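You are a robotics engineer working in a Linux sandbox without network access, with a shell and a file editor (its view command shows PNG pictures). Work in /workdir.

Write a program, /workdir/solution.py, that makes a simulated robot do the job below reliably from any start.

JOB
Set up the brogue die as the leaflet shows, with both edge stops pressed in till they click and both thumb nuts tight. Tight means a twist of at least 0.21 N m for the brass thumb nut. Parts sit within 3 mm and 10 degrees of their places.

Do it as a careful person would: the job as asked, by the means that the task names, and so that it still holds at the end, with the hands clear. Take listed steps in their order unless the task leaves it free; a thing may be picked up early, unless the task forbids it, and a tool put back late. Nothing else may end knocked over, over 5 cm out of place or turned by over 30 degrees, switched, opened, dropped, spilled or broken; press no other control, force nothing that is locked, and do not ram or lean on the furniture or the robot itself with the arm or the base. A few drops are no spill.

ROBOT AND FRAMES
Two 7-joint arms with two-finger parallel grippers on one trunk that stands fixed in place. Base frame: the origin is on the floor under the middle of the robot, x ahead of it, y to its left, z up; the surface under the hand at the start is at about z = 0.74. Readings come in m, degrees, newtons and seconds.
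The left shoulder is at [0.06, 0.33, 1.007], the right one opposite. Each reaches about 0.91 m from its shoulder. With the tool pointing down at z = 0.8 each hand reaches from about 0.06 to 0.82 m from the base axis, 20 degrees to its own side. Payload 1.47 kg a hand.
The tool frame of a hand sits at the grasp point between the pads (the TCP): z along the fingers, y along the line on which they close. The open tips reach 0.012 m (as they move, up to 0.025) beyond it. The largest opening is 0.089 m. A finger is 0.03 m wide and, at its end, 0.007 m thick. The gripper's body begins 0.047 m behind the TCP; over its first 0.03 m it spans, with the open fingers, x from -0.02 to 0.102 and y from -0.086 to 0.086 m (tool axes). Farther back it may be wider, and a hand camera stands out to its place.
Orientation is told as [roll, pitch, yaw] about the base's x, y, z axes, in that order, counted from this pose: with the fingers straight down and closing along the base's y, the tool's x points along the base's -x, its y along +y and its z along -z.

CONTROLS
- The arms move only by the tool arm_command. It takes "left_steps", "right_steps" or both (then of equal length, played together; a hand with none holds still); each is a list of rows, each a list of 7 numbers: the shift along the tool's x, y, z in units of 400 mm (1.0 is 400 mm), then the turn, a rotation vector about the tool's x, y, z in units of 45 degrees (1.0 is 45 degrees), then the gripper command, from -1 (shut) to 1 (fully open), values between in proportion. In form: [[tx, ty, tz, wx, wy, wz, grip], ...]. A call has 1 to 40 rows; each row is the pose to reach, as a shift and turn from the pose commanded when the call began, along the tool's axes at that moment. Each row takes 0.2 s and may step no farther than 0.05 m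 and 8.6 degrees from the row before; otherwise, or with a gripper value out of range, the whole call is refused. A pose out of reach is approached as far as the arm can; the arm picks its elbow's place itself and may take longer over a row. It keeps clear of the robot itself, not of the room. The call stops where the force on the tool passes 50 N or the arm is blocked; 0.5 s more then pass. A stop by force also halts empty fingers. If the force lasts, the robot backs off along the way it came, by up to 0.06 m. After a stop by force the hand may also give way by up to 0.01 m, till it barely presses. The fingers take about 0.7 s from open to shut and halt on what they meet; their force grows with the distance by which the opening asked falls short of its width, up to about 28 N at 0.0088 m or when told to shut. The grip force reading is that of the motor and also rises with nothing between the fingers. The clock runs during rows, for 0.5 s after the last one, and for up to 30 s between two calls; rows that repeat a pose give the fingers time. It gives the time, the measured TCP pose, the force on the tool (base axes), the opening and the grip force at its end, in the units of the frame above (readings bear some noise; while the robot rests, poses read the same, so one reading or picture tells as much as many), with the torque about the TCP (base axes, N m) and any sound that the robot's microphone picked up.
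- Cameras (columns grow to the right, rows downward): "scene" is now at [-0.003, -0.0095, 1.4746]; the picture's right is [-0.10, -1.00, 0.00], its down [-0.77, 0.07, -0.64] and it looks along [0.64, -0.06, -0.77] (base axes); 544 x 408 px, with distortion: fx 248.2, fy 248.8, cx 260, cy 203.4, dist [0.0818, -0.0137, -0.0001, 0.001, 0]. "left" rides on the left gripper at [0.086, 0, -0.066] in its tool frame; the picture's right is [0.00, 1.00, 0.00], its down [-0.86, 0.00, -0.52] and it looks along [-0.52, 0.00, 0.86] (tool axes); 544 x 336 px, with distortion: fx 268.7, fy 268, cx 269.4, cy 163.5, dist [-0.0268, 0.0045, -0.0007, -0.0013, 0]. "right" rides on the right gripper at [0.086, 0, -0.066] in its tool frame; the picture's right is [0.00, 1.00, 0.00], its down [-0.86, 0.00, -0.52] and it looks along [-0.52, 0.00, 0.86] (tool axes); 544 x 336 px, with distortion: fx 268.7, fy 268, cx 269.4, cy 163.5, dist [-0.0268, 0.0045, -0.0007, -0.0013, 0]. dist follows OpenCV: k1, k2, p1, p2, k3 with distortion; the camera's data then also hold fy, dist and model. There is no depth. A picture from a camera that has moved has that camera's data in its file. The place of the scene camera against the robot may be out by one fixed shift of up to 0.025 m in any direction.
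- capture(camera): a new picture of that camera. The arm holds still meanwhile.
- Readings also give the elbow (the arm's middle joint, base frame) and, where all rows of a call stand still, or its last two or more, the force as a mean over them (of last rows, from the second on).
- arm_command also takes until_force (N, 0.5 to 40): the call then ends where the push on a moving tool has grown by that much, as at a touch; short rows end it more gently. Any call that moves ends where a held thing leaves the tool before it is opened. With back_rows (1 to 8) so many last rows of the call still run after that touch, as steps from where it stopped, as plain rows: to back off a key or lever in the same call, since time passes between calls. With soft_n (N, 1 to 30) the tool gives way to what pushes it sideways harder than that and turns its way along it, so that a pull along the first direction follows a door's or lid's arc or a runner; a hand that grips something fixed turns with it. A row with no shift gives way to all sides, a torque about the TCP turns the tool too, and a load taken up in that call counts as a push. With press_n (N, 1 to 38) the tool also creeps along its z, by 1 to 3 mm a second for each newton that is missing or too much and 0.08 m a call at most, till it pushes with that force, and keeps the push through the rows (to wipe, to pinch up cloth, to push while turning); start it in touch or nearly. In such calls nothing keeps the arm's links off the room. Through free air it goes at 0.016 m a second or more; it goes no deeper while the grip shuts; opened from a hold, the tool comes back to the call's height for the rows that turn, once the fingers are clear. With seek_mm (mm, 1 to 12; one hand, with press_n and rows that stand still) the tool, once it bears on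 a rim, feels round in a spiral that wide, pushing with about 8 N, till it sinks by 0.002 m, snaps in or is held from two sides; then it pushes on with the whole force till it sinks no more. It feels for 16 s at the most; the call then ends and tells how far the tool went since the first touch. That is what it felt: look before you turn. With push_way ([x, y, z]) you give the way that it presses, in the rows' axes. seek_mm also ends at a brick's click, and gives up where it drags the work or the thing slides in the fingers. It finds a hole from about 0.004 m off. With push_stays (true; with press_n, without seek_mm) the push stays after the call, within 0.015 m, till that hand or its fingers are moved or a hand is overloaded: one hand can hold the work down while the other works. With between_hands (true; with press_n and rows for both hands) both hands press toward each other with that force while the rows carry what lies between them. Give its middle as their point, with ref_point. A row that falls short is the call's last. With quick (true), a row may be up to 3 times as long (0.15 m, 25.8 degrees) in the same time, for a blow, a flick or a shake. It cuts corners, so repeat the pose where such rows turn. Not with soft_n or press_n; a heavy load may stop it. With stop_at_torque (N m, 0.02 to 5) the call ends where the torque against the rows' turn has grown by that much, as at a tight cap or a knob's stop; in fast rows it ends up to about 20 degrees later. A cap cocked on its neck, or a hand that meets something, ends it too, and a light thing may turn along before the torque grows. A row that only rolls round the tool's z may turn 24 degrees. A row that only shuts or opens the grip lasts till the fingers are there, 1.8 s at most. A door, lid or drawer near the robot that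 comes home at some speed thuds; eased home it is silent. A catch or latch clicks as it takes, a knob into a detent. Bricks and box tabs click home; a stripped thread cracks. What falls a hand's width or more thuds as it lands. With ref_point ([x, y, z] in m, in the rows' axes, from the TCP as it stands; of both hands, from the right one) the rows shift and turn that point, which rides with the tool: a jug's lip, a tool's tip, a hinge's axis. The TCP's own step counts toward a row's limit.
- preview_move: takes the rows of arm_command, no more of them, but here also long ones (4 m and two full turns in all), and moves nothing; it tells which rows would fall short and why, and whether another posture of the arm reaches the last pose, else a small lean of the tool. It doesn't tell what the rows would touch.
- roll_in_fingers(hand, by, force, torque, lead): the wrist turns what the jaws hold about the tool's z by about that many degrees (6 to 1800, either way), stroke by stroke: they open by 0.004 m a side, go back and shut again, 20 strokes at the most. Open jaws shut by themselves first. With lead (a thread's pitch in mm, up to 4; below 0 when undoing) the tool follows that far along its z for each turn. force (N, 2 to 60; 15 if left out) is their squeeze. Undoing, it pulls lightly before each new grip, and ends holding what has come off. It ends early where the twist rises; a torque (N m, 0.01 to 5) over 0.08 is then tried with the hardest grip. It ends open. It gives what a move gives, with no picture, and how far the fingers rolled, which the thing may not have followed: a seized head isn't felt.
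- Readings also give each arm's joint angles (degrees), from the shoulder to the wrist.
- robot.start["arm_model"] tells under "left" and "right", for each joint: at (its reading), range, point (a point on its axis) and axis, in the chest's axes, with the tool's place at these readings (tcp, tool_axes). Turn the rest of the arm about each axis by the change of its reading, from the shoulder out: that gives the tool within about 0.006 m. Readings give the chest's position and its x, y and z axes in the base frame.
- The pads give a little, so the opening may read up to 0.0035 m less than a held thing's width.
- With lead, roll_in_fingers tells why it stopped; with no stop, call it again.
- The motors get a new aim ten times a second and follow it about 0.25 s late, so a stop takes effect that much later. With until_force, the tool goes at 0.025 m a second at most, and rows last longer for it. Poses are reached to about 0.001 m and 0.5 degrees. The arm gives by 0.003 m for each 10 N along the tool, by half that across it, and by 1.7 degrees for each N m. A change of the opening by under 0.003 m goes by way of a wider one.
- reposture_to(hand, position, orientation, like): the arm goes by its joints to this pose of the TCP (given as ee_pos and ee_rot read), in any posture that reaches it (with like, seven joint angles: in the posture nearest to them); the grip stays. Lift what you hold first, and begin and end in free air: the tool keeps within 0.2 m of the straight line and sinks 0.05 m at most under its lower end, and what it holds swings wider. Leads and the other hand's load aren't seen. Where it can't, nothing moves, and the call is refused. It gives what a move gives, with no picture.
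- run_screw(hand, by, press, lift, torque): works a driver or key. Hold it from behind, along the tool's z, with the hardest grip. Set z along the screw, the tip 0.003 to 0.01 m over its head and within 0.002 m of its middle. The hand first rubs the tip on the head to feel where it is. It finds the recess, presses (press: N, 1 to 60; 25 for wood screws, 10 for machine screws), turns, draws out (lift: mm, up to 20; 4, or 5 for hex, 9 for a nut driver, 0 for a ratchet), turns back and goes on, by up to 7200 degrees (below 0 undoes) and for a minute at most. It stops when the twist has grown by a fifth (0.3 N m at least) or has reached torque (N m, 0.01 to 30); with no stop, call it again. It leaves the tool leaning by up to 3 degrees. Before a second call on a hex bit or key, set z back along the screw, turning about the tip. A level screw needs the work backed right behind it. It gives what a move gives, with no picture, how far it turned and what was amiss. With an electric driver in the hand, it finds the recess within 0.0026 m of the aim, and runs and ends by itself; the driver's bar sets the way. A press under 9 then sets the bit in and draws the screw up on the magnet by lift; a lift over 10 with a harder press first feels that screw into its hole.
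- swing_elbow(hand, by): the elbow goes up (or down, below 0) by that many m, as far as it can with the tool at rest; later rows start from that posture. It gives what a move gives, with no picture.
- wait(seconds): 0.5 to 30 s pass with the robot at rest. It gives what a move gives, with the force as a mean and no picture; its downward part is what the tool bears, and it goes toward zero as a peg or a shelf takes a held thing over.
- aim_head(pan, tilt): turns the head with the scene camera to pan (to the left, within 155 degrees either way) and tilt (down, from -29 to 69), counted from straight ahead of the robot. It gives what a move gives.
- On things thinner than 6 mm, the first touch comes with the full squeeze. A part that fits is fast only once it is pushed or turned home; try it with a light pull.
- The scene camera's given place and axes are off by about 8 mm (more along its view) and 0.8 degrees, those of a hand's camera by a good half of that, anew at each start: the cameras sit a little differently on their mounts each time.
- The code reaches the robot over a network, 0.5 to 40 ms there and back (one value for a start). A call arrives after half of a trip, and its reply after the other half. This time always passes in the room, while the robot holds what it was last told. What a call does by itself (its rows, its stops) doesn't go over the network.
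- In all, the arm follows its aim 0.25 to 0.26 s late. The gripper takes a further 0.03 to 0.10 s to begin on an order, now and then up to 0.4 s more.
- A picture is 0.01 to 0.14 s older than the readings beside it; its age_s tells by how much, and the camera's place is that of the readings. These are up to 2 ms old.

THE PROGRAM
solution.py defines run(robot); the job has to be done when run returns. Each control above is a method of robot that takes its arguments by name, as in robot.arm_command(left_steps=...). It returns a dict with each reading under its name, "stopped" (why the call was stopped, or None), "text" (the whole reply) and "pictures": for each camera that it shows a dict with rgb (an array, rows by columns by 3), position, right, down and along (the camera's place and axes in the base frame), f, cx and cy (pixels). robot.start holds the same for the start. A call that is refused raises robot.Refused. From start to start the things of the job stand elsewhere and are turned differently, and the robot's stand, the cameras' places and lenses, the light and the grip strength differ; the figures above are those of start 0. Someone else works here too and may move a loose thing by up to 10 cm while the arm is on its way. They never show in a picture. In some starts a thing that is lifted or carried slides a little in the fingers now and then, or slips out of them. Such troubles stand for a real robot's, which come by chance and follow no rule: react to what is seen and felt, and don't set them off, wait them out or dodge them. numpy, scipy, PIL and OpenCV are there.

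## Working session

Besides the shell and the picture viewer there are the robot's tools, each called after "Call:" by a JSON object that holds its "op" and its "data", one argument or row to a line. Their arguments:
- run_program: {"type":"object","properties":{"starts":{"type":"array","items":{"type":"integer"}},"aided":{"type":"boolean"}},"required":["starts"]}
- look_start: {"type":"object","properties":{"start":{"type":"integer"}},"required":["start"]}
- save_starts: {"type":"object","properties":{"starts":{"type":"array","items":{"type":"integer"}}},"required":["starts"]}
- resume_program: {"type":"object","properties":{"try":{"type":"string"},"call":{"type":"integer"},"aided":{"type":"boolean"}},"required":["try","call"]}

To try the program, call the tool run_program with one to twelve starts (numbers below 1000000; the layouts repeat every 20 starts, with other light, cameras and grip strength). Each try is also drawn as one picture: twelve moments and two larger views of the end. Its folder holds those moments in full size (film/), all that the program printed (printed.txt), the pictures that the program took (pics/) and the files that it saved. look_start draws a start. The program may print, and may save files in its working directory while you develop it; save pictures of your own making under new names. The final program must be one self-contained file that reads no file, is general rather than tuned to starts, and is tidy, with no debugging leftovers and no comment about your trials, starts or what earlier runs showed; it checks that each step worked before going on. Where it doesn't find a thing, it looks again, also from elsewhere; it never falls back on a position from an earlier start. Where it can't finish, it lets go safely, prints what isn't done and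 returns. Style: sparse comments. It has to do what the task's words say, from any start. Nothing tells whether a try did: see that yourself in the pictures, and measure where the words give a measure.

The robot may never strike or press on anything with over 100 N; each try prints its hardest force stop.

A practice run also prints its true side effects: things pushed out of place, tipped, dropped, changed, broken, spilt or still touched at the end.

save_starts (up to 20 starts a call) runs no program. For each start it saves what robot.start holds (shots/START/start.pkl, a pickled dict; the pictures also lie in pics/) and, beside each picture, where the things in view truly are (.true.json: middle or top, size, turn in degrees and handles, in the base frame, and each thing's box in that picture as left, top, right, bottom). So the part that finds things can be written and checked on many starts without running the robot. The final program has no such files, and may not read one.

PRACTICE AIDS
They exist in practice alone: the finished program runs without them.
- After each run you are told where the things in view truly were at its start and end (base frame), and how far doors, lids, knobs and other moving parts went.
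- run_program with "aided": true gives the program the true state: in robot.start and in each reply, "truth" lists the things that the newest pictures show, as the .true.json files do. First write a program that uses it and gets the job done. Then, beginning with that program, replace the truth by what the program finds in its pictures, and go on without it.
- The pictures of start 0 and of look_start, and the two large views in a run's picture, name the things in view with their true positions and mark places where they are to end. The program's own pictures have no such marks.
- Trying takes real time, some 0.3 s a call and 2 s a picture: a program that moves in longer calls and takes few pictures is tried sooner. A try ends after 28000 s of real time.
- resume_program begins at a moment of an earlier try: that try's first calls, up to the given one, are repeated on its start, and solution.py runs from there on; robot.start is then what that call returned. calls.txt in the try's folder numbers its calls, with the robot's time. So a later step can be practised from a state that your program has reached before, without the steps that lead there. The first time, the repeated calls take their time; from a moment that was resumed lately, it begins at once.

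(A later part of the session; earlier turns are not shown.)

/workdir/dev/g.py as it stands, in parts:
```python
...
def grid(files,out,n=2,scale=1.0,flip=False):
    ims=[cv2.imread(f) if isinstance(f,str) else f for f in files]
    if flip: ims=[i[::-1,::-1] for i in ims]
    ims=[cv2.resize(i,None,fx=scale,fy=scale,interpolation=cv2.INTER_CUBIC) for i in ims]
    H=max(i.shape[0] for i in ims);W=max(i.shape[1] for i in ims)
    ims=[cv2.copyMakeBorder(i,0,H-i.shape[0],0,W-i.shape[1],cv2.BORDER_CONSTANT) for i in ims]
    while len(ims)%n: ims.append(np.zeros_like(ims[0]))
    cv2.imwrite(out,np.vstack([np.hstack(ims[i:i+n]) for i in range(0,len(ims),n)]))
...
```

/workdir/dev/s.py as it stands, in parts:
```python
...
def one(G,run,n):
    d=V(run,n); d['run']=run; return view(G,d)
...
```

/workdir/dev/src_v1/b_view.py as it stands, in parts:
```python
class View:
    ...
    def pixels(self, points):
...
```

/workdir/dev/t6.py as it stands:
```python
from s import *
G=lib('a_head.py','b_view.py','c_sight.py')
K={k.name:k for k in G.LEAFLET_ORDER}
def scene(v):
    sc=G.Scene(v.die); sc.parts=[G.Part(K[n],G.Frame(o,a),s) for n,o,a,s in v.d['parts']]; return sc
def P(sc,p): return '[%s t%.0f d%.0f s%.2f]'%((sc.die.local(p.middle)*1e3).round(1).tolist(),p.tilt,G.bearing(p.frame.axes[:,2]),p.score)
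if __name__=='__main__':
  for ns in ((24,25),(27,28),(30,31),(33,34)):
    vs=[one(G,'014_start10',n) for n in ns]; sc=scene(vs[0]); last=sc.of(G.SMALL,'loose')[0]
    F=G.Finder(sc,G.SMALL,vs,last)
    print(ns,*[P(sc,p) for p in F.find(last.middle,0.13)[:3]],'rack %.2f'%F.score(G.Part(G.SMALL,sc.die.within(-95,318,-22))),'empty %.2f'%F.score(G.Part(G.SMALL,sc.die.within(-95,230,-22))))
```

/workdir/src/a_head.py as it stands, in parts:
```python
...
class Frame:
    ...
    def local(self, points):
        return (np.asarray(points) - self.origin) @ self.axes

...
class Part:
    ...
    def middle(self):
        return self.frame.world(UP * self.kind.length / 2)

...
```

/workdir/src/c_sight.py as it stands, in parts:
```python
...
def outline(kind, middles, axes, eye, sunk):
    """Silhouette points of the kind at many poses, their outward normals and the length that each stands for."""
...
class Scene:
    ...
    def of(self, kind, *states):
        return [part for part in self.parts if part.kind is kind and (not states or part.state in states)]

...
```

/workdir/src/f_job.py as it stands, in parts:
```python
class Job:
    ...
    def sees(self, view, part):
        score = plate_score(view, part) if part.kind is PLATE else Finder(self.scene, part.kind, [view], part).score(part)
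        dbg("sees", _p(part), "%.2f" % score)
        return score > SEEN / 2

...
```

View /workdir/runs/015_start10/film.png

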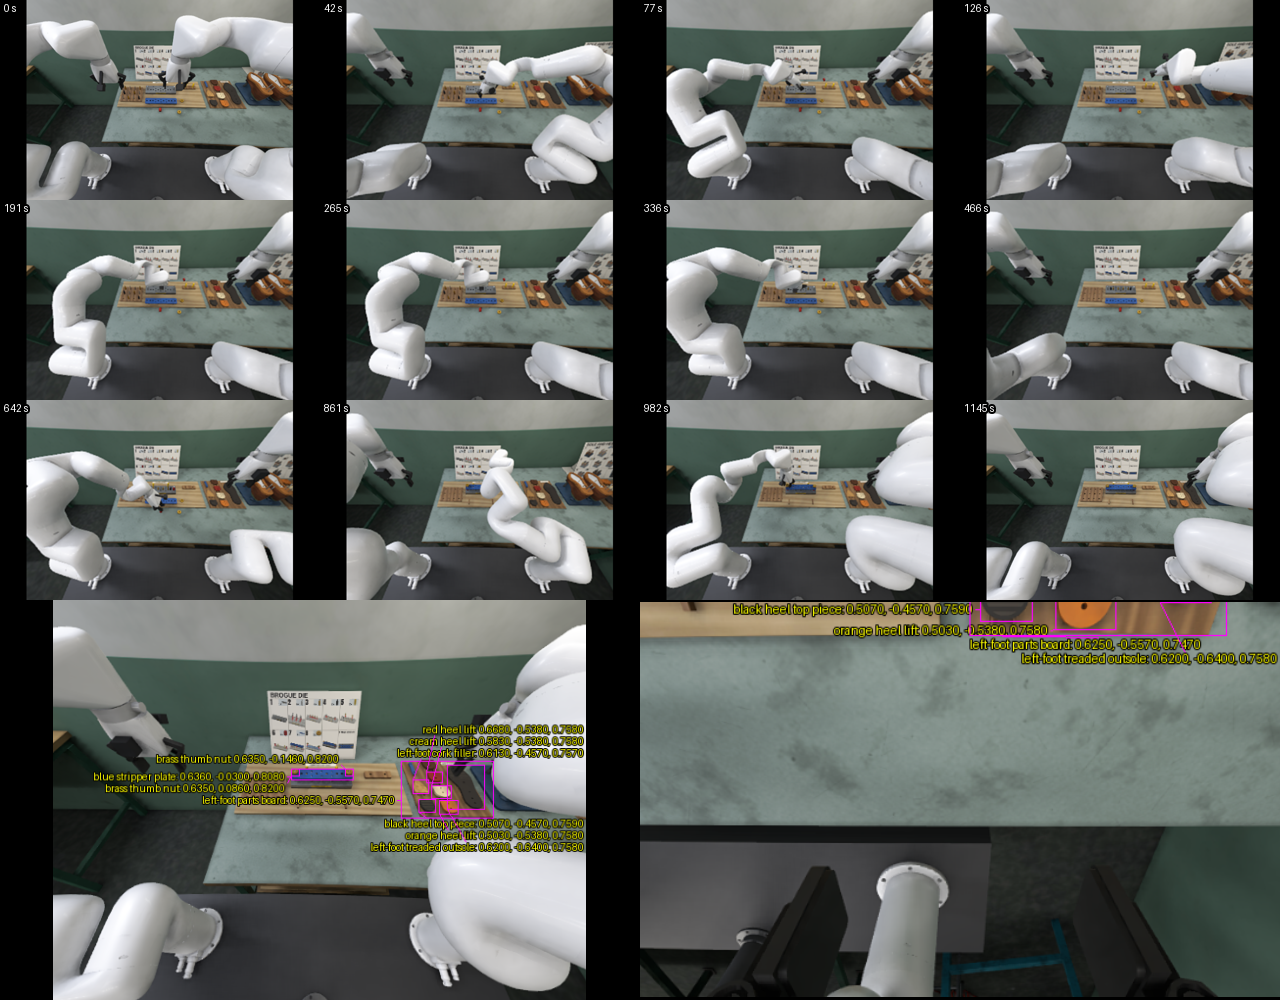

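```bash
cd /workdir; L=runs/015_start10/log.txt; sed -n '314,328p;352,367p;397,412p;443,560p' $L | grep -v "pic \|#" | sed 's/^ *//; s/ F \([^ ]*\) / F\1 /' | cut -c1-210
```

```text
238 l 12 t466 p 405.0,411.9,1070.4 h-0 l-0 e 5.0,1.9,3.1 a0.3 F-0.9,-0.6,0.6 T0.00 w88.7/89.0 q15,6,81,-20  
239 l 3 t467 p 399.1,408.8,1067.7 h-0 l-0 e -0.9,-1.2,0.4 a0.3 F-0.5,0.8,-0.5 T-0.03 w88.7/89.0 q15,6,81,-20  
240 r 15 t470 p 676.9,-259.7,855.2 h0 l35 e 1.6,-1.9,1.7 a0.2 F-0.3,-0.2,-1.0 T0.02 w22.9/23.0 q-6,-30,0,35  
241 r 3 t472 p 674.7,-258.5,852.7 h0 l35 e -0.6,-0.7,-0.8 a0.2 F0.0,0.6,0.5 T-0.03 w22.9/23.0 q-7,-31,-0,35  
242 r 9 t474 p 674.6,-256.6,816.8 h0 l35 e -0.7,1.2,-1.7 a0.2 F0.4,-0.3,0.5 T0.01 w22.9/23.0 q-13,-32,-6,38 until=8 
243 r 2 t475 p 674.5,-256.8,816.7 h0 l35 e -0.8,1.0,-1.8 a0.1 F-0.5,-0.9,0.4 T-0.02 w13.3/0.0 q-13,-32,-6,38  
244 r 20 t479 p 664.0,38.7,862.5 h0 l35 e -2.5,2.5,-1.3 a0.1 F-0.2,0.1,0.1 T0.00 w12.7/0.0 q-5,-40,26,68  
245 r 3 t481 p 668.4,36.6,863.1 h0 l35 e 1.9,0.4,-0.7 a0.1 F-1.0,-1.2,0.2 T-0.02 w12.7/0.0 q-5,-40,26,67  
246 r 3 t482 p 665.2,35.6,864.0 h0 l35 e -1.3,-0.6,0.2 a0.1 F0.4,0.0,1.3 T0.05 w12.7/0.0 q-5,-40,25,67  
247 r 6 t483 p 665.3,35.5,841.2 h0 l35 e -1.2,-0.7,-0.6 a0.2 F-0.9,-0.2,0.7 T-0.01 w12.7/0.0 q-6,-41,23,69 until=8 
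248 r 3 t484 p 666.5,35.9,840.6 h0 l35 e 0.0,-0.3,-1.2 a0.1 F-0.3,-0.3,-0.3 T-0.03 w12.7/0.0 q-6,-41,23,69  
249 r 4 t486 p 666.7,36.3,829.6 h0 l35 e 0.2,0.1,-0.2 a0.1 F0.8,0.1,-0.1 T-0.04 w12.7/0.0 q-7,-42,22,70 until=8 
250 r 3 t487 p 666.5,36.1,827.1 h0 l35 e 0.0,-0.1,7.3 a0.2 F-5.2,-2.6,7.8 T0.02 w12.7/0.0 q-7,-42,22,70 until=18 ['heard: snap']
251 r 2 t488 p 666.5,36.1,827.0 h0 l35 e 0.0,-0.1,7.2 a0.1 F-0.3,-0.1,0.2 T0.03 w16.8/16.5 q-7,-42,22,71  
273 r 12 t528 p 780.4,-268.9,803.8 h5 l60 e -1.3,-0.5,-2.4 a0.3 F-0.2,-1.1,1.2 T0.02 w34.6/35.0 q-37,-20,-40,45  
274 r 3 t529 p 782.3,-268.6,806.7 h5 l60 e 0.6,-0.2,0.5 a0.3 F0.2,-0.1,0.3 T-0.01 w34.6/35.0 q-37,-20,-40,45  
276 r 9 t531 p 783.3,-270.3,773.8 h5 l60 e 1.6,-1.9,2.6 a0.3 F0.3,-1.0,-0.5 T-0.01 w34.6/35.0 q-36,-17,-41,44 until=8 
277 r 2 t532 p 783.3,-270.4,773.7 h5 l60 e 1.6,-2.0,2.5 a0.3 F0.9,-1.5,0.1 T0.02 w20.5/0.0 q-36,-17,-41,44  
278 r 27 t538 p 570.5,-350.5,808.3 h0 l-30 e 1.8,-0.6,1.9 a0.1 F-1.5,-0.5,-0.3 T0.01 w20.5/0.0 q34,-22,90,12  
279 r 8 t541 p 570.2,-352.1,783.4 h0 l-30 e 1.5,-2.2,7.0 a0.1 F0.8,0.7,0.6 T-0.02 w20.5/0.0 q33,-23,87,12 until=4 ['stopped in row 8 (right): touch']
280 r 2 t542 p 570.2,-352.1,783.3 h0 l-30 e 1.5,-2.2,-0.1 a0.1 F0.9,-0.6,0.1 T0.00 w28.5/28.0 q33,-23,87,12  
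281 r 7 t544 p 570.6,-352.0,814.2 h0 l-30 e 1.9,-2.1,-1.2 a0.1 F-0.4,0.8,-0.1 T0.02 w28.5/28.0 q34,-22,90,12  
282 r 17 t548 p 490.5,-404.4,883.5 h-2 l35 e 2.4,-1.8,-1.5 a0.3 F0.5,-0.1,0.0 T0.02 w88.6/89.0 q22,74,2,-70  
283 r 3 t549 p 488.1,-402.7,886.1 h-2 l35 e -0.0,-0.1,1.1 a0.3 F0.3,-0.1,-0.5 T0.01 w88.6/89.0 q23,72,2,-68  
285 r 6 t551 p 492.9,-293.1,884.8 h-2 l35 e 0.3,-0.4,-0.2 a0.3 F0.7,0.8,0.6 T0.02 w88.6/89.0 q52,53,-3,-31  
311 r 27 t603 p 430.6,-25.4,801.0 h179 l-20 e 0.3,-2.7,-3.5 a0.4 F0.5,0.1,0.2 T0.04 w34.4/35.0 q52,-63,33,-87  
312 r 3 t604 p 431.6,-22.9,805.4 h179 l-20 e 1.3,-0.2,0.9 a0.4 F-0.6,0.9,0.8 T0.00 w34.4/35.0 q53,-62,33,-87  
314 r 9 t606 p 431.8,-22.7,769.9 h179 l-20 e 1.5,0.0,0.4 a0.4 F-0.1,0.9,0.1 T-0.01 w34.4/35.0 q48,-72,34,-80 until=8 
315 r 2 t608 p 431.8,-22.9,769.8 h179 l-20 e 1.5,-0.2,0.3 a0.1 F0.0,-0.7,0.9 T-0.03 w20.3/0.0 q48,-72,33,-80  
316 r 40 t617 p 408.6,-18.2,822.9 h-30 l70 e 0.3,2.1,0.2 a0.4 F-0.4,-0.5,0.2 T0.01 w20.3/0.0 q58,-95,109,155  
317 r 5 t618 p 409.7,-19.0,785.6 h-30 l70 e 1.4,1.3,-0.9 a0.3 F0.5,-0.9,0.8 T0.05 w20.3/0.0 q54,-98,109,158  
318 r 8 t621 p 409.7,-19.0,763.9 h-30 l70 e 1.4,1.3,7.4 a0.3 F-0.5,-1.9,1.4 T0.02 w20.3/0.0 q52,-99,109,159 until=4 ['stopped in row 8 (right): touch']
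319 r 2 t622 p 409.5,-19.4,763.9 h-30 l70 e 1.2,0.9,0.0 a0.4 F0.6,-1.0,0.6 T0.00 w27.7/28.0 q52,-99,109,159  
320 r 7 t624 p 410.2,-19.6,796.8 h-30 l70 e 1.9,0.7,0.9 a0.3 F0.1,0.1,0.0 T-0.01 w27.7/28.0 q55,-97,108,157  
321 r 19 t628 p 417.9,-106.3,885.4 h40 l35 e 0.4,1.1,0.4 a0.2 F-0.7,0.7,-0.2 T0.00 w88.2/89.0 q102,-93,32,53  
323 r 6 t630 p 348.1,-21.2,884.7 h40 l35 e 0.5,1.2,-0.3 a0.2 F-0.6,0.6,0.0 T0.02 w88.2/89.0 q108,-95,37,76  
350 r 15 t679 p 517.6,-35.0,817.0 h90 l10 e 2.5,-2.6,-1.3 a0.3 F0.1,-0.5,0.0 T-0.02 w69.9/70.0 q83,-69,67,-20  
351 r 3 t680 p 514.3,-32.7,817.5 h90 l10 e -0.8,-0.3,-0.8 a0.3 F0.1,-0.1,1.0 T-0.03 w69.9/70.0 q83,-69,67,-19  
353 r 9 t682 p 513.0,-32.8,782.9 h90 l10 e -2.1,-0.4,-0.4 a0.3 F0.1,-0.2,-0.7 T0.00 w69.9/70.0 q79,-73,64,-18 until=8 
354 r 2 t684 p 513.5,-32.8,783.0 h90 l10 e -1.6,-0.4,-0.3 a0.3 F0.3,-0.5,-0.6 T-0.01 w55.9/0.0 q79,-73,64,-18  
355 r 14 t687 p 631.9,-32.1,869.2 h90 l10 e -3.2,0.7,-1.3 a0.2 F-0.1,-0.5,-3.2 T-0.02 w55.9/0.0 q82,-64,78,-34  
356 r 3 t688 p 635.9,-33.0,870.1 h90 l10 e 0.8,-0.2,-0.4 a0.2 F0.4,-0.5,-2.7 T0.01 w55.9/0.0 q82,-64,78,-35  
357 r 6 t690 p 635.2,-32.0,849.8 h90 l10 e 0.1,0.8,1.3 a0.2 F0.5,0.1,-2.8 T-0.02 w55.9/0.0 q81,-65,76,-35 until=8 
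358 r 3 t691 p 635.2,-33.2,849.0 h90 l10 e 0.1,-0.4,0.5 a0.2 F-0.8,0.3,-2.9 T0.00 w55.9/0.0 q81,-65,76,-35  
359 r 8 t693 p 635.5,-33.0,823.2 h90 l10 e 0.4,-0.2,3.7 a0.1 F-0.6,-1.0,2.9 T-0.02 w55.9/0.0 q78,-66,73,-35 until=8 
360 r 2 t695 p 635.5,-33.0,823.2 h90 l10 e 0.4,-0.2,3.7 a0.1 F0.5,0.3,-1.2 T-0.02 w62.8/63.0 q78,-66,73,-35  
361 r 7 t697 p 634.8,-34.0,851.3 h90 l10 e -0.3,-1.2,-0.2 a0.1 F0.0,-0.2,-0.5 T-0.01 w62.8/63.0 q80,-64,75,-35  
362 r 20 t701 p 569.6,-145.6,866.4 h0 l30 e -0.5,-0.7,-1.6 a0.3 F-0.1,0.1,0.3 T-0.01 w89.0/89.0 q81,-89,48,82  
364 r 9 t704 p 487.4,-273.8,886.8 h15 l35 e 4.0,-1.4,1.8 a0.3 F-0.1,-0.1,0.6 T0.00 w89.0/89.0 q101,-93,33,53  
365 r 3 t705 p 482.7,-272.8,884.6 h15 l35 e -0.7,-0.4,-0.4 a0.3 F0.3,0.1,-0.6 T0.05 w89.0/89.0 q101,-94,33,54  
367 r 6 t706 p 452.4,-168.6,884.0 h15 l35 e -2.3,-2.3,-1.0 a0.3 F-0.5,0.3,-1.2 T0.01 w89.0/89.0 q106,-96,38,75  
368 r 3 t708 p 455.0,-166.3,885.6 h15 l35 e 0.3,-0.0,0.6 a0.3 F0.3,-0.3,0.0 T-0.02 w89.0/89.0 q106,-95,38,75  
371 r 17 t716 p 521.6,-206.5,817.7 h90 l25 e -0.7,1.7,-1.7 a0.1 F-0.8,0.4,0.3 T-0.02 w44.2/44.0 q85,-61,57,-45  
372 r 3 t717 p 522.8,-208.4,819.0 h90 l25 e 0.5,-0.2,-0.4 a0.1 F0.3,0.2,0.2 T-0.01 w44.2/44.0 q85,-61,58,-45  
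374 r 9 t719 p 523.5,-207.3,783.8 h90 l25 e 1.2,0.9,-0.6 a0.1 F0.6,0.2,0.0 T-0.02 w44.2/44.0 q80,-65,55,-45 until=8 
375 r 2 t720 p 523.6,-207.2,784.3 h90 l25 e 1.3,1.0,-0.1 a0.1 F0.1,-0.6,-0.7 T0.02 w29.7/0.0 q80,-65,55,-45  
376 r 19 t725 p 632.9,-145.0,882.8 h15 l25 e 0.1,0.4,1.0 a0.4 F1.2,-0.8,-0.6 T0.00 w29.7/0.0 q73,-72,43,49  
377 r 6 t726 p 633.4,-143.5,860.3 h15 l25 e 0.6,1.9,0.5 a0.3 F-0.3,0.6,-1.9 T0.01 w29.7/0.0 q70,-74,42,50 until=8 
378 r 3 t727 p 632.6,-145.9,859.0 h15 l25 e -0.2,-0.5,-0.8 a0.3 F-0.4,-0.3,-1.0 T-0.01 w29.7/0.0 q70,-74,41,50  
379 r 3 t728 p 632.2,-146.7,849.8 h15 l25 e -0.6,-1.3,1.0 a0.2 F-2.6,-1.1,3.3 T-0.03 w29.3/0.0 q69,-76,40,51 until=8 
380 r 2 t730 p 632.2,-146.7,849.8 h15 l25 e -0.6,-1.3,1.0 a0.2 F0.4,0.1,0.4 T-0.02 w36.3/37.0 q69,-76,40,51  
381 r 7 t732 p 631.4,-146.6,880.6 h15 l25 e -1.4,-1.2,-0.2 a0.2 F-0.1,0.2,-1.5 T0.01 w36.3/37.0 q72,-71,42,48  
382 r 6 t734 p 568.3,-261.2,887.4 h0 l30 e -1.9,-1.3,0.4 a0.1 F-0.3,0.1,-0.6 T0.03 w88.6/89.0 q86,-77,30,64  
384 r 7 t737 p 390.0,-247.3,880.9 h24 l35 e -2.1,-3.0,-4.1 a0.4 F0.1,-0.1,0.0 T-0.01 w88.6/89.0 q13,64,6,-60  
385 r 3 t738 p 393.2,-244.0,886.7 h24 l35 e 1.1,0.3,1.7 a0.4 F-0.3,0.4,0.2 T0.00 w88.6/89.0 q15,62,8,-57  
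387 r 6 t740 p 347.3,-145.4,886.6 h24 l35 e -0.6,-1.8,1.6 a0.4 F-0.1,0.2,-0.4 T0.02 w88.6/89.0 q35,49,5,-19  
391 r 23 t749 p 422.5,-168.3,809.3 h-90 l25 e 2.4,0.1,3.9 a0.3 F0.5,-0.4,-0.4 T-0.01 w43.5/44.0 q100,36,60,95  
392 r 3 t750 p 419.2,-167.3,805.3 h-90 l25 e -0.9,1.1,-0.1 a0.3 F0.3,-0.3,-0.2 T0.01 w43.5/44.0 q100,36,59,95  
394 r 9 t752 p 419.5,-167.8,770.6 h-90 l25 e -0.6,0.6,0.2 a0.2 F0.4,0.3,0.0 T-0.02 w43.5/44.0 q106,40,55,95 until=8 
395 r 2 t754 p 419.5,-167.8,770.7 h-90 l25 e -0.6,0.6,0.3 a0.2 F-1.0,-0.9,1.1 T-0.02 w30.0/0.0 q106,40,55,95  
396 r 26 t760 p 628.9,85.0,882.6 h30 l25 e -2.7,1.8,-0.0 a0.4 F0.2,-0.3,0.1 T0.01 w30.0/0.0 q147,30,32,-12  
397 r 3 t761 p 631.9,84.2,882.2 h30 l25 e 0.3,1.0,-0.4 a0.4 F-0.6,-0.9,-0.7 T0.00 w30.0/0.0 q147,31,32,-12  
398 r 6 t762 p 633.0,83.8,859.7 h30 l25 e 1.4,0.6,-0.9 a0.4 F-0.6,0.2,0.1 T0.02 w30.0/0.0 q148,32,30,-13 until=8 
399 r 3 t764 p 631.0,83.9,860.9 h30 l25 e -0.6,0.7,0.3 a0.4 F0.6,0.3,-1.0 T-0.01 w30.0/0.0 q148,32,30,-13  
400 r 3 t765 p 631.0,83.6,850.8 h30 l25 e -0.6,0.4,1.2 a0.3 F0.8,0.6,-0.8 T-0.01 w30.0/0.0 q149,33,28,-14 until=8 
401 r 2 t766 p 631.0,83.5,850.9 h30 l25 e -0.6,0.3,1.3 a0.3 F-0.6,-1.0,-0.3 T0.00 w37.1/37.0 q149,33,29,-14  
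402 r 7 t768 p 631.8,83.2,882.9 h30 l25 e 0.2,-0.0,1.3 a0.3 F0.1,0.3,-0.1 T-0.01 w37.1/37.0 q146,32,32,-13  
403 r 7 t770 p 570.8,-30.0,888.7 h0 l30 e 0.7,-0.1,1.7 a0.4 F0.0,0.1,0.2 T-0.02 w88.5/89.0 q119,24,20,20  
405 r 10 t772 p 635.7,-144.1,869.6 h18 l0 e 0.6,0.7,2.3 a0.3 F0.2,0.6,0.5 T-0.01 w40.1/40.0 q138,28,63,-17  
406 r 3 t773 p 634.0,-144.8,866.8 h18 l0 e -1.1,0.0,-0.5 a0.3 F-0.9,0.8,0.1 T0.00 w40.1/40.0 q138,28,62,-17  
407 r 6 t775 p 635.2,-146.1,846.6 h18 l0 e 0.1,-1.3,-0.7 a0.3 F0.2,0.2,-0.3 T-0.02 w40.1/40.0 q138,30,60,-18 until=8 
408 r 0 t815 p 634.9,-145.5,844.5 h-162 l-0 e 0.0,0.0,0.0 a0.0 F-0.6,-0.5,-0.4 T0.06 w44.3/44.3 q100,67,82,145  ['fingers rolled: 720.0', 'strokes: 5']
409 r 25 t821 p 636.6,-145.2,845.1 h18 l-0 e 1.5,-0.4,0.6 a0.2 F-0.8,-0.2,-0.4 T0.00 w44.3/44.3 q118,49,70,-27  
410 r 0 t861 p 635.0,-145.9,842.4 h-162 l-0 e 0.0,0.0,0.0 a0.0 F-0.5,-0.5,0.2 T0.05 w44.3/44.3 q98,69,83,145  ['fingers rolled: 720.0', 'strokes: 5']
411 r 25 t866 p 634.0,-144.6,842.6 h18 l-0 e -1.1,0.2,0.2 a0.4 F-0.5,-0.4,0.1 T0.04 w44.3/44.3 q116,51,70,-28  
412 r 0 t907 p 635.5,-145.9,840.3 h-162 l-1 e 0.0,0.0,0.0 a0.0 F0.0,0.4,-0.1 T-0.02 w44.3/44.3 q98,70,82,145  ['fingers rolled: 720.0', 'strokes: 5']
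413 r 25 t912 p 635.1,-144.3,841.3 h18 l-0 e -0.0,0.5,1.0 a0.3 F0.6,0.1,0.2 T0.03 w44.3/44.3 q116,51,70,-28  
414 r 0 t924 p 635.3,-145.9,840.6 h-12 l-0 e 0.0,0.0,0.0 a0.0 F-0.9,0.5,0.0 T-0.05 w44.3/44.3 q112,55,73,0  ['fingers rolled: 21.0', 'strokes: 2', 'stopped: the twist at the wrist rose to the torque asked for']
415 r 2 t926 p 635.3,-145.9,840.6 h-12 l-0 e 0.0,0.0,0.0 a0.0 F-0.6,0.4,0.7 T-0.01 w28.3/0.0 q112,55,73,0  
416 r 14 t927 p 635.3,-145.9,840.6 h-13 l-0 e 0.0,0.0,0.0 a3.6 F1.1,-0.4,0.2 T0.00 w29.2/0.0 q112,55,73,0 stop_=0.25 ['stopped in row 5 (right): the torque grew by the amount asked =']
417 r 2 t928 p 635.3,-145.9,840.7 h-13 l-0 e 0.0,0.0,0.1 a0.0 F0.1,-0.6,-0.5 T0.00 w39.9/40.0 q112,55,73,0  
418 r 7 t930 p 635.6,-146.1,871.9 h-13 l-0 e 0.3,-0.2,-0.7 a0.0 F0.6,0.2,1.0 T0.02 w39.9/40.0 q110,53,76,2  
419 r 10 t933 p 568.8,-260.2,880.8 h0 l30 e -1.4,-0.3,0.8 a0.1 F-0.3,0.4,0.7 T-0.01 w89.0/89.0 q96,75,27,-44  
421 r 10 t936 p 400.6,-410.9,1066.2 h0 l0 e 0.6,-0.9,-1.1 a0.2 F0.0,-0.8,0.9 T-0.03 w89.0/89.0 q44,27,88,-40  
422 l 15 t939 p 632.8,83.2,869.4 h-23 l-0 e -2.2,-2.0,2.1 a0.4 F-0.4,0.0,-1.1 T-0.01 w40.2/40.0 q-129,-38,69,20  
423 l 3 t940 p 634.9,85.4,867.1 h-23 l-0 e -0.1,0.2,-0.2 a0.4 F-0.4,0.0,0.0 T-0.03 w40.2/40.0 q-129,-38,69,20  
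424 l 6 t942 p 635.6,85.6,846.1 h-23 l-0 e 0.6,0.4,-1.2 a0.4 F-0.6,-0.9,-0.4 T0.01 w40.2/40.0 q-130,-39,67,21 until=8 
425 l 0 t982 p 635.3,86.0,843.5 h157 l0 e 0.0,0.0,0.0 a0.0 F0.1,-0.1,-0.1 T0.05 w44.8/44.8 q-99,-70,86,-148  ['fingers rolled: 720.0', 'strokes: 5']
426 l 25 t984 p 635.0,85.6,842.5 h127 l0 e 0.0,0.4,-1.0 a150.0 F-0.6,-1.1,-0.7 T-0.01 w44.8/44.8 q-80,-89,100,-175  ['left hand out of reach, approached as far as the arm can: row 5 (row 5: joint 7 at its end (
427 l 0 t1040 p 635.1,86.2,840.5 h-53 l-1 e 0.0,0.0,0.0 a0.0 F0.0,-0.2,1.1 T0.04 w44.1/44.1 q-109,-60,78,-0  ['fingers rolled: 720.0', 'strokes: 6']
428 l 6 t1041 p 634.9,85.8,840.9 h-23 l0 e -0.1,0.6,0.4 a0.3 F-0.4,0.1,-0.2 T0.01 w44.1/44.1 q-111,-57,75,29  
429 l 0 t1082 p 635.4,86.4,838.8 h157 l-1 e 0.0,0.0,0.0 a0.0 F-0.4,-0.1,-0.6 T-0.01 w44.8/44.8 q-98,-71,84,-147  ['fingers rolled: 720.0', 'strokes: 5']
430 l 25 t1084 p 635.5,86.2,838.6 h127 l-1 e 0.5,1.0,-0.2 a149.8 F0.6,0.1,-0.5 T0.01 w44.8/44.8 q-83,-87,97,-176  ['left hand out of reach, approached as far as the arm can: row 5 (row 5: joint 7 at its end (1 
431 l 0 t1104 p 635.1,86.3,838.5 h-73 l0 e 0.0,0.0,0.0 a0.0 F-0.5,0.1,0.6 T0.01 w44.8/44.8 q-93,-77,90,-16  ['fingers rolled: 11.0', 'strokes: 2', 'stopped: the twist at the wrist rose to the torque asked for']
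432 l 2 t1105 p 635.1,86.3,838.5 h-73 l0 e 0.0,0.0,0.0 a0.0 F-0.7,0.1,1.8 T-0.05 w29.4/0.0 q-93,-77,90,-16  
433 l 14 t1106 p 635.1,86.3,838.5 h-73 l0 e 0.0,0.0,0.0 a3.8 F0.1,-0.2,-0.7 T-0.02 w29.4/0.0 q-93,-77,90,-16 stop_=0.25 ['stopped in row 4 (left): the torque grew by the amount asked =']
434 l 2 t1108 p 635.1,86.3,838.5 h-73 l0 e 0.0,0.0,0.0 a0.0 F0.2,0.0,-1.0 T0.01 w40.2/40.0 q-93,-77,90,-16  
435 l 7 t1110 p 634.5,87.4,870.7 h-73 l0 e -0.6,1.1,0.2 a0.0 F0.3,0.1,-0.7 T0.01 w40.2/40.0 q-91,-74,92,-17  
436 l 15 t1113 p 568.6,200.6,881.3 h0 l30 e -1.3,0.5,1.3 a0.3 F-0.2,-0.8,0.0 T0.02 w88.7/89.0 q-84,-100,70,74  
438 l 11 t1116 p 398.9,407.0,1066.8 h0 l-0 e -1.1,-3.0,-0.5 a0.2 F0.4,-0.4,0.8 T-0.02 w88.7/89.0 q-49,-49,112,39  
439 l 3 t1117 p 400.5,411.1,1067.7 h0 l-0 e 0.5,1.1,0.4 a0.2 F0.5,-1.2,0.8 T0.00 w88.7/89.0 q-49,-50,112,38  
440 r 14 t1120 p 634.5,-144.8,857.3 h18 l0 e -0.6,0.0,-3.0 a0.3 F-1.0,-0.5,0.0 T0.02 w39.9/40.0 q119,46,69,-26  
441 r 3 t1121 p 635.7,-145.7,860.7 h18 l0 e 0.6,-0.9,0.4 a0.3 F0.0,0.3,0.0 T-0.01 w39.9/40.0 q119,46,69,-26  
442 r 6 t1123 p 636.9,-144.8,841.7 h18 l0 e 1.8,0.0,1.4 a0.3 F0.0,0.0,0.7 T0.03 w39.9/40.0 q120,47,68,-27 until=8 
443 r 0 t1134 p 637.3,-145.0,841.9 h17 l0 e 0.0,0.0,0.0 a0.0 F-0.1,-0.4,0.5 T0.01 w44.0/44.0 q119,48,68,-26  ['fingers rolled: 2.0', 'strokes: 2', 'stopped: the twist at the wrist rose to the torque asked for']
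444 r 2 t1136 p 637.3,-145.0,841.9 h17 l0 e 0.0,0.0,0.0 a0.1 F-1.1,0.6,0.4 T-0.09 w28.9/0.0 q119,48,68,-26  
445 r 14 t1137 p 637.3,-145.0,841.9 h16 l0 e 0.0,0.0,0.0 a3.9 F-0.5,-0.8,1.1 T-0.07 w28.9/0.0 q119,48,68,-25 stop_=0.25 ['stopped in row 3 (right): the torque grew by the amount asked =']
446 r 2 t1138 p 637.4,-145.0,841.9 h17 l0 e 0.1,0.0,0.0 a0.3 F0.0,0.3,-0.7 T0.03 w39.5/40.0 q119,48,68,-26  
447 r 7 t1140 p 637.9,-144.2,874.4 h17 l0 e 0.6,0.8,0.5 a0.3 F0.2,-0.7,-0.2 T-0.03 w39.5/40.0 q117,46,71,-24  
448 r 10 t1142 p 569.4,-261.8,881.6 h0 l30 e -0.8,-1.9,1.6 a0.2 F0.1,0.2,0.3 T0.02 w88.5/89.0 q99,68,20,-40  
PRINT The die is set up: punches in, edge stops clicked, plate on its springs, thumb nuts tight.
450 r 10 t1145 p 400.4,-410.6,1065.5 h0 l-0 e 0.4,-0.6,-1.8 a0.4 F0.6,-0.2,0.6 T0.01 w88.5/89.0 q42,24,87,-38  
```

```bash
cd /workdir/dev; grep -n "pic" ../runs/015_start10/log.txt | tail -22 | awk '{printf "%s_%s ", $3,$4}'; cat > t7.py <<'E'
from t6 import *
ims=[]
R='015_start10'
L=[l.split() for l in open(f'/workdir/runs/{R}/log.txt') if 'pic ' in l and 'check' in l]
for l in L[-6:]:
    v=one(G,R,int(l[1])); ims.append(v.rgb[...,::-1].copy())
    sc=scene(v)
    for p in sc.of(G.NUT):
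        if v.sees(p.middle) and sc.die.local(p.middle)[2]>0.03:
            for q in v.pixels(G.outline(p.kind,p.middle[None],p.frame.axes[:,2][None],v.position,0)[0][0]): cv2.circle(ims[-1],tuple(int(round(t)) for t in q),1,(0,255,0),-1)
grid(ims,'v.png',2,1.2)
E
python3 t7.py
```

```text
044_near 045_near 046_hover 047_near 048_near 049_hover 050_check 051_near 052_near 053_hover 054_check 055_near 056_near 057_hover 058_check 059_near 060_near 061_hover 062_check 063_check 064_check 065_check 
```

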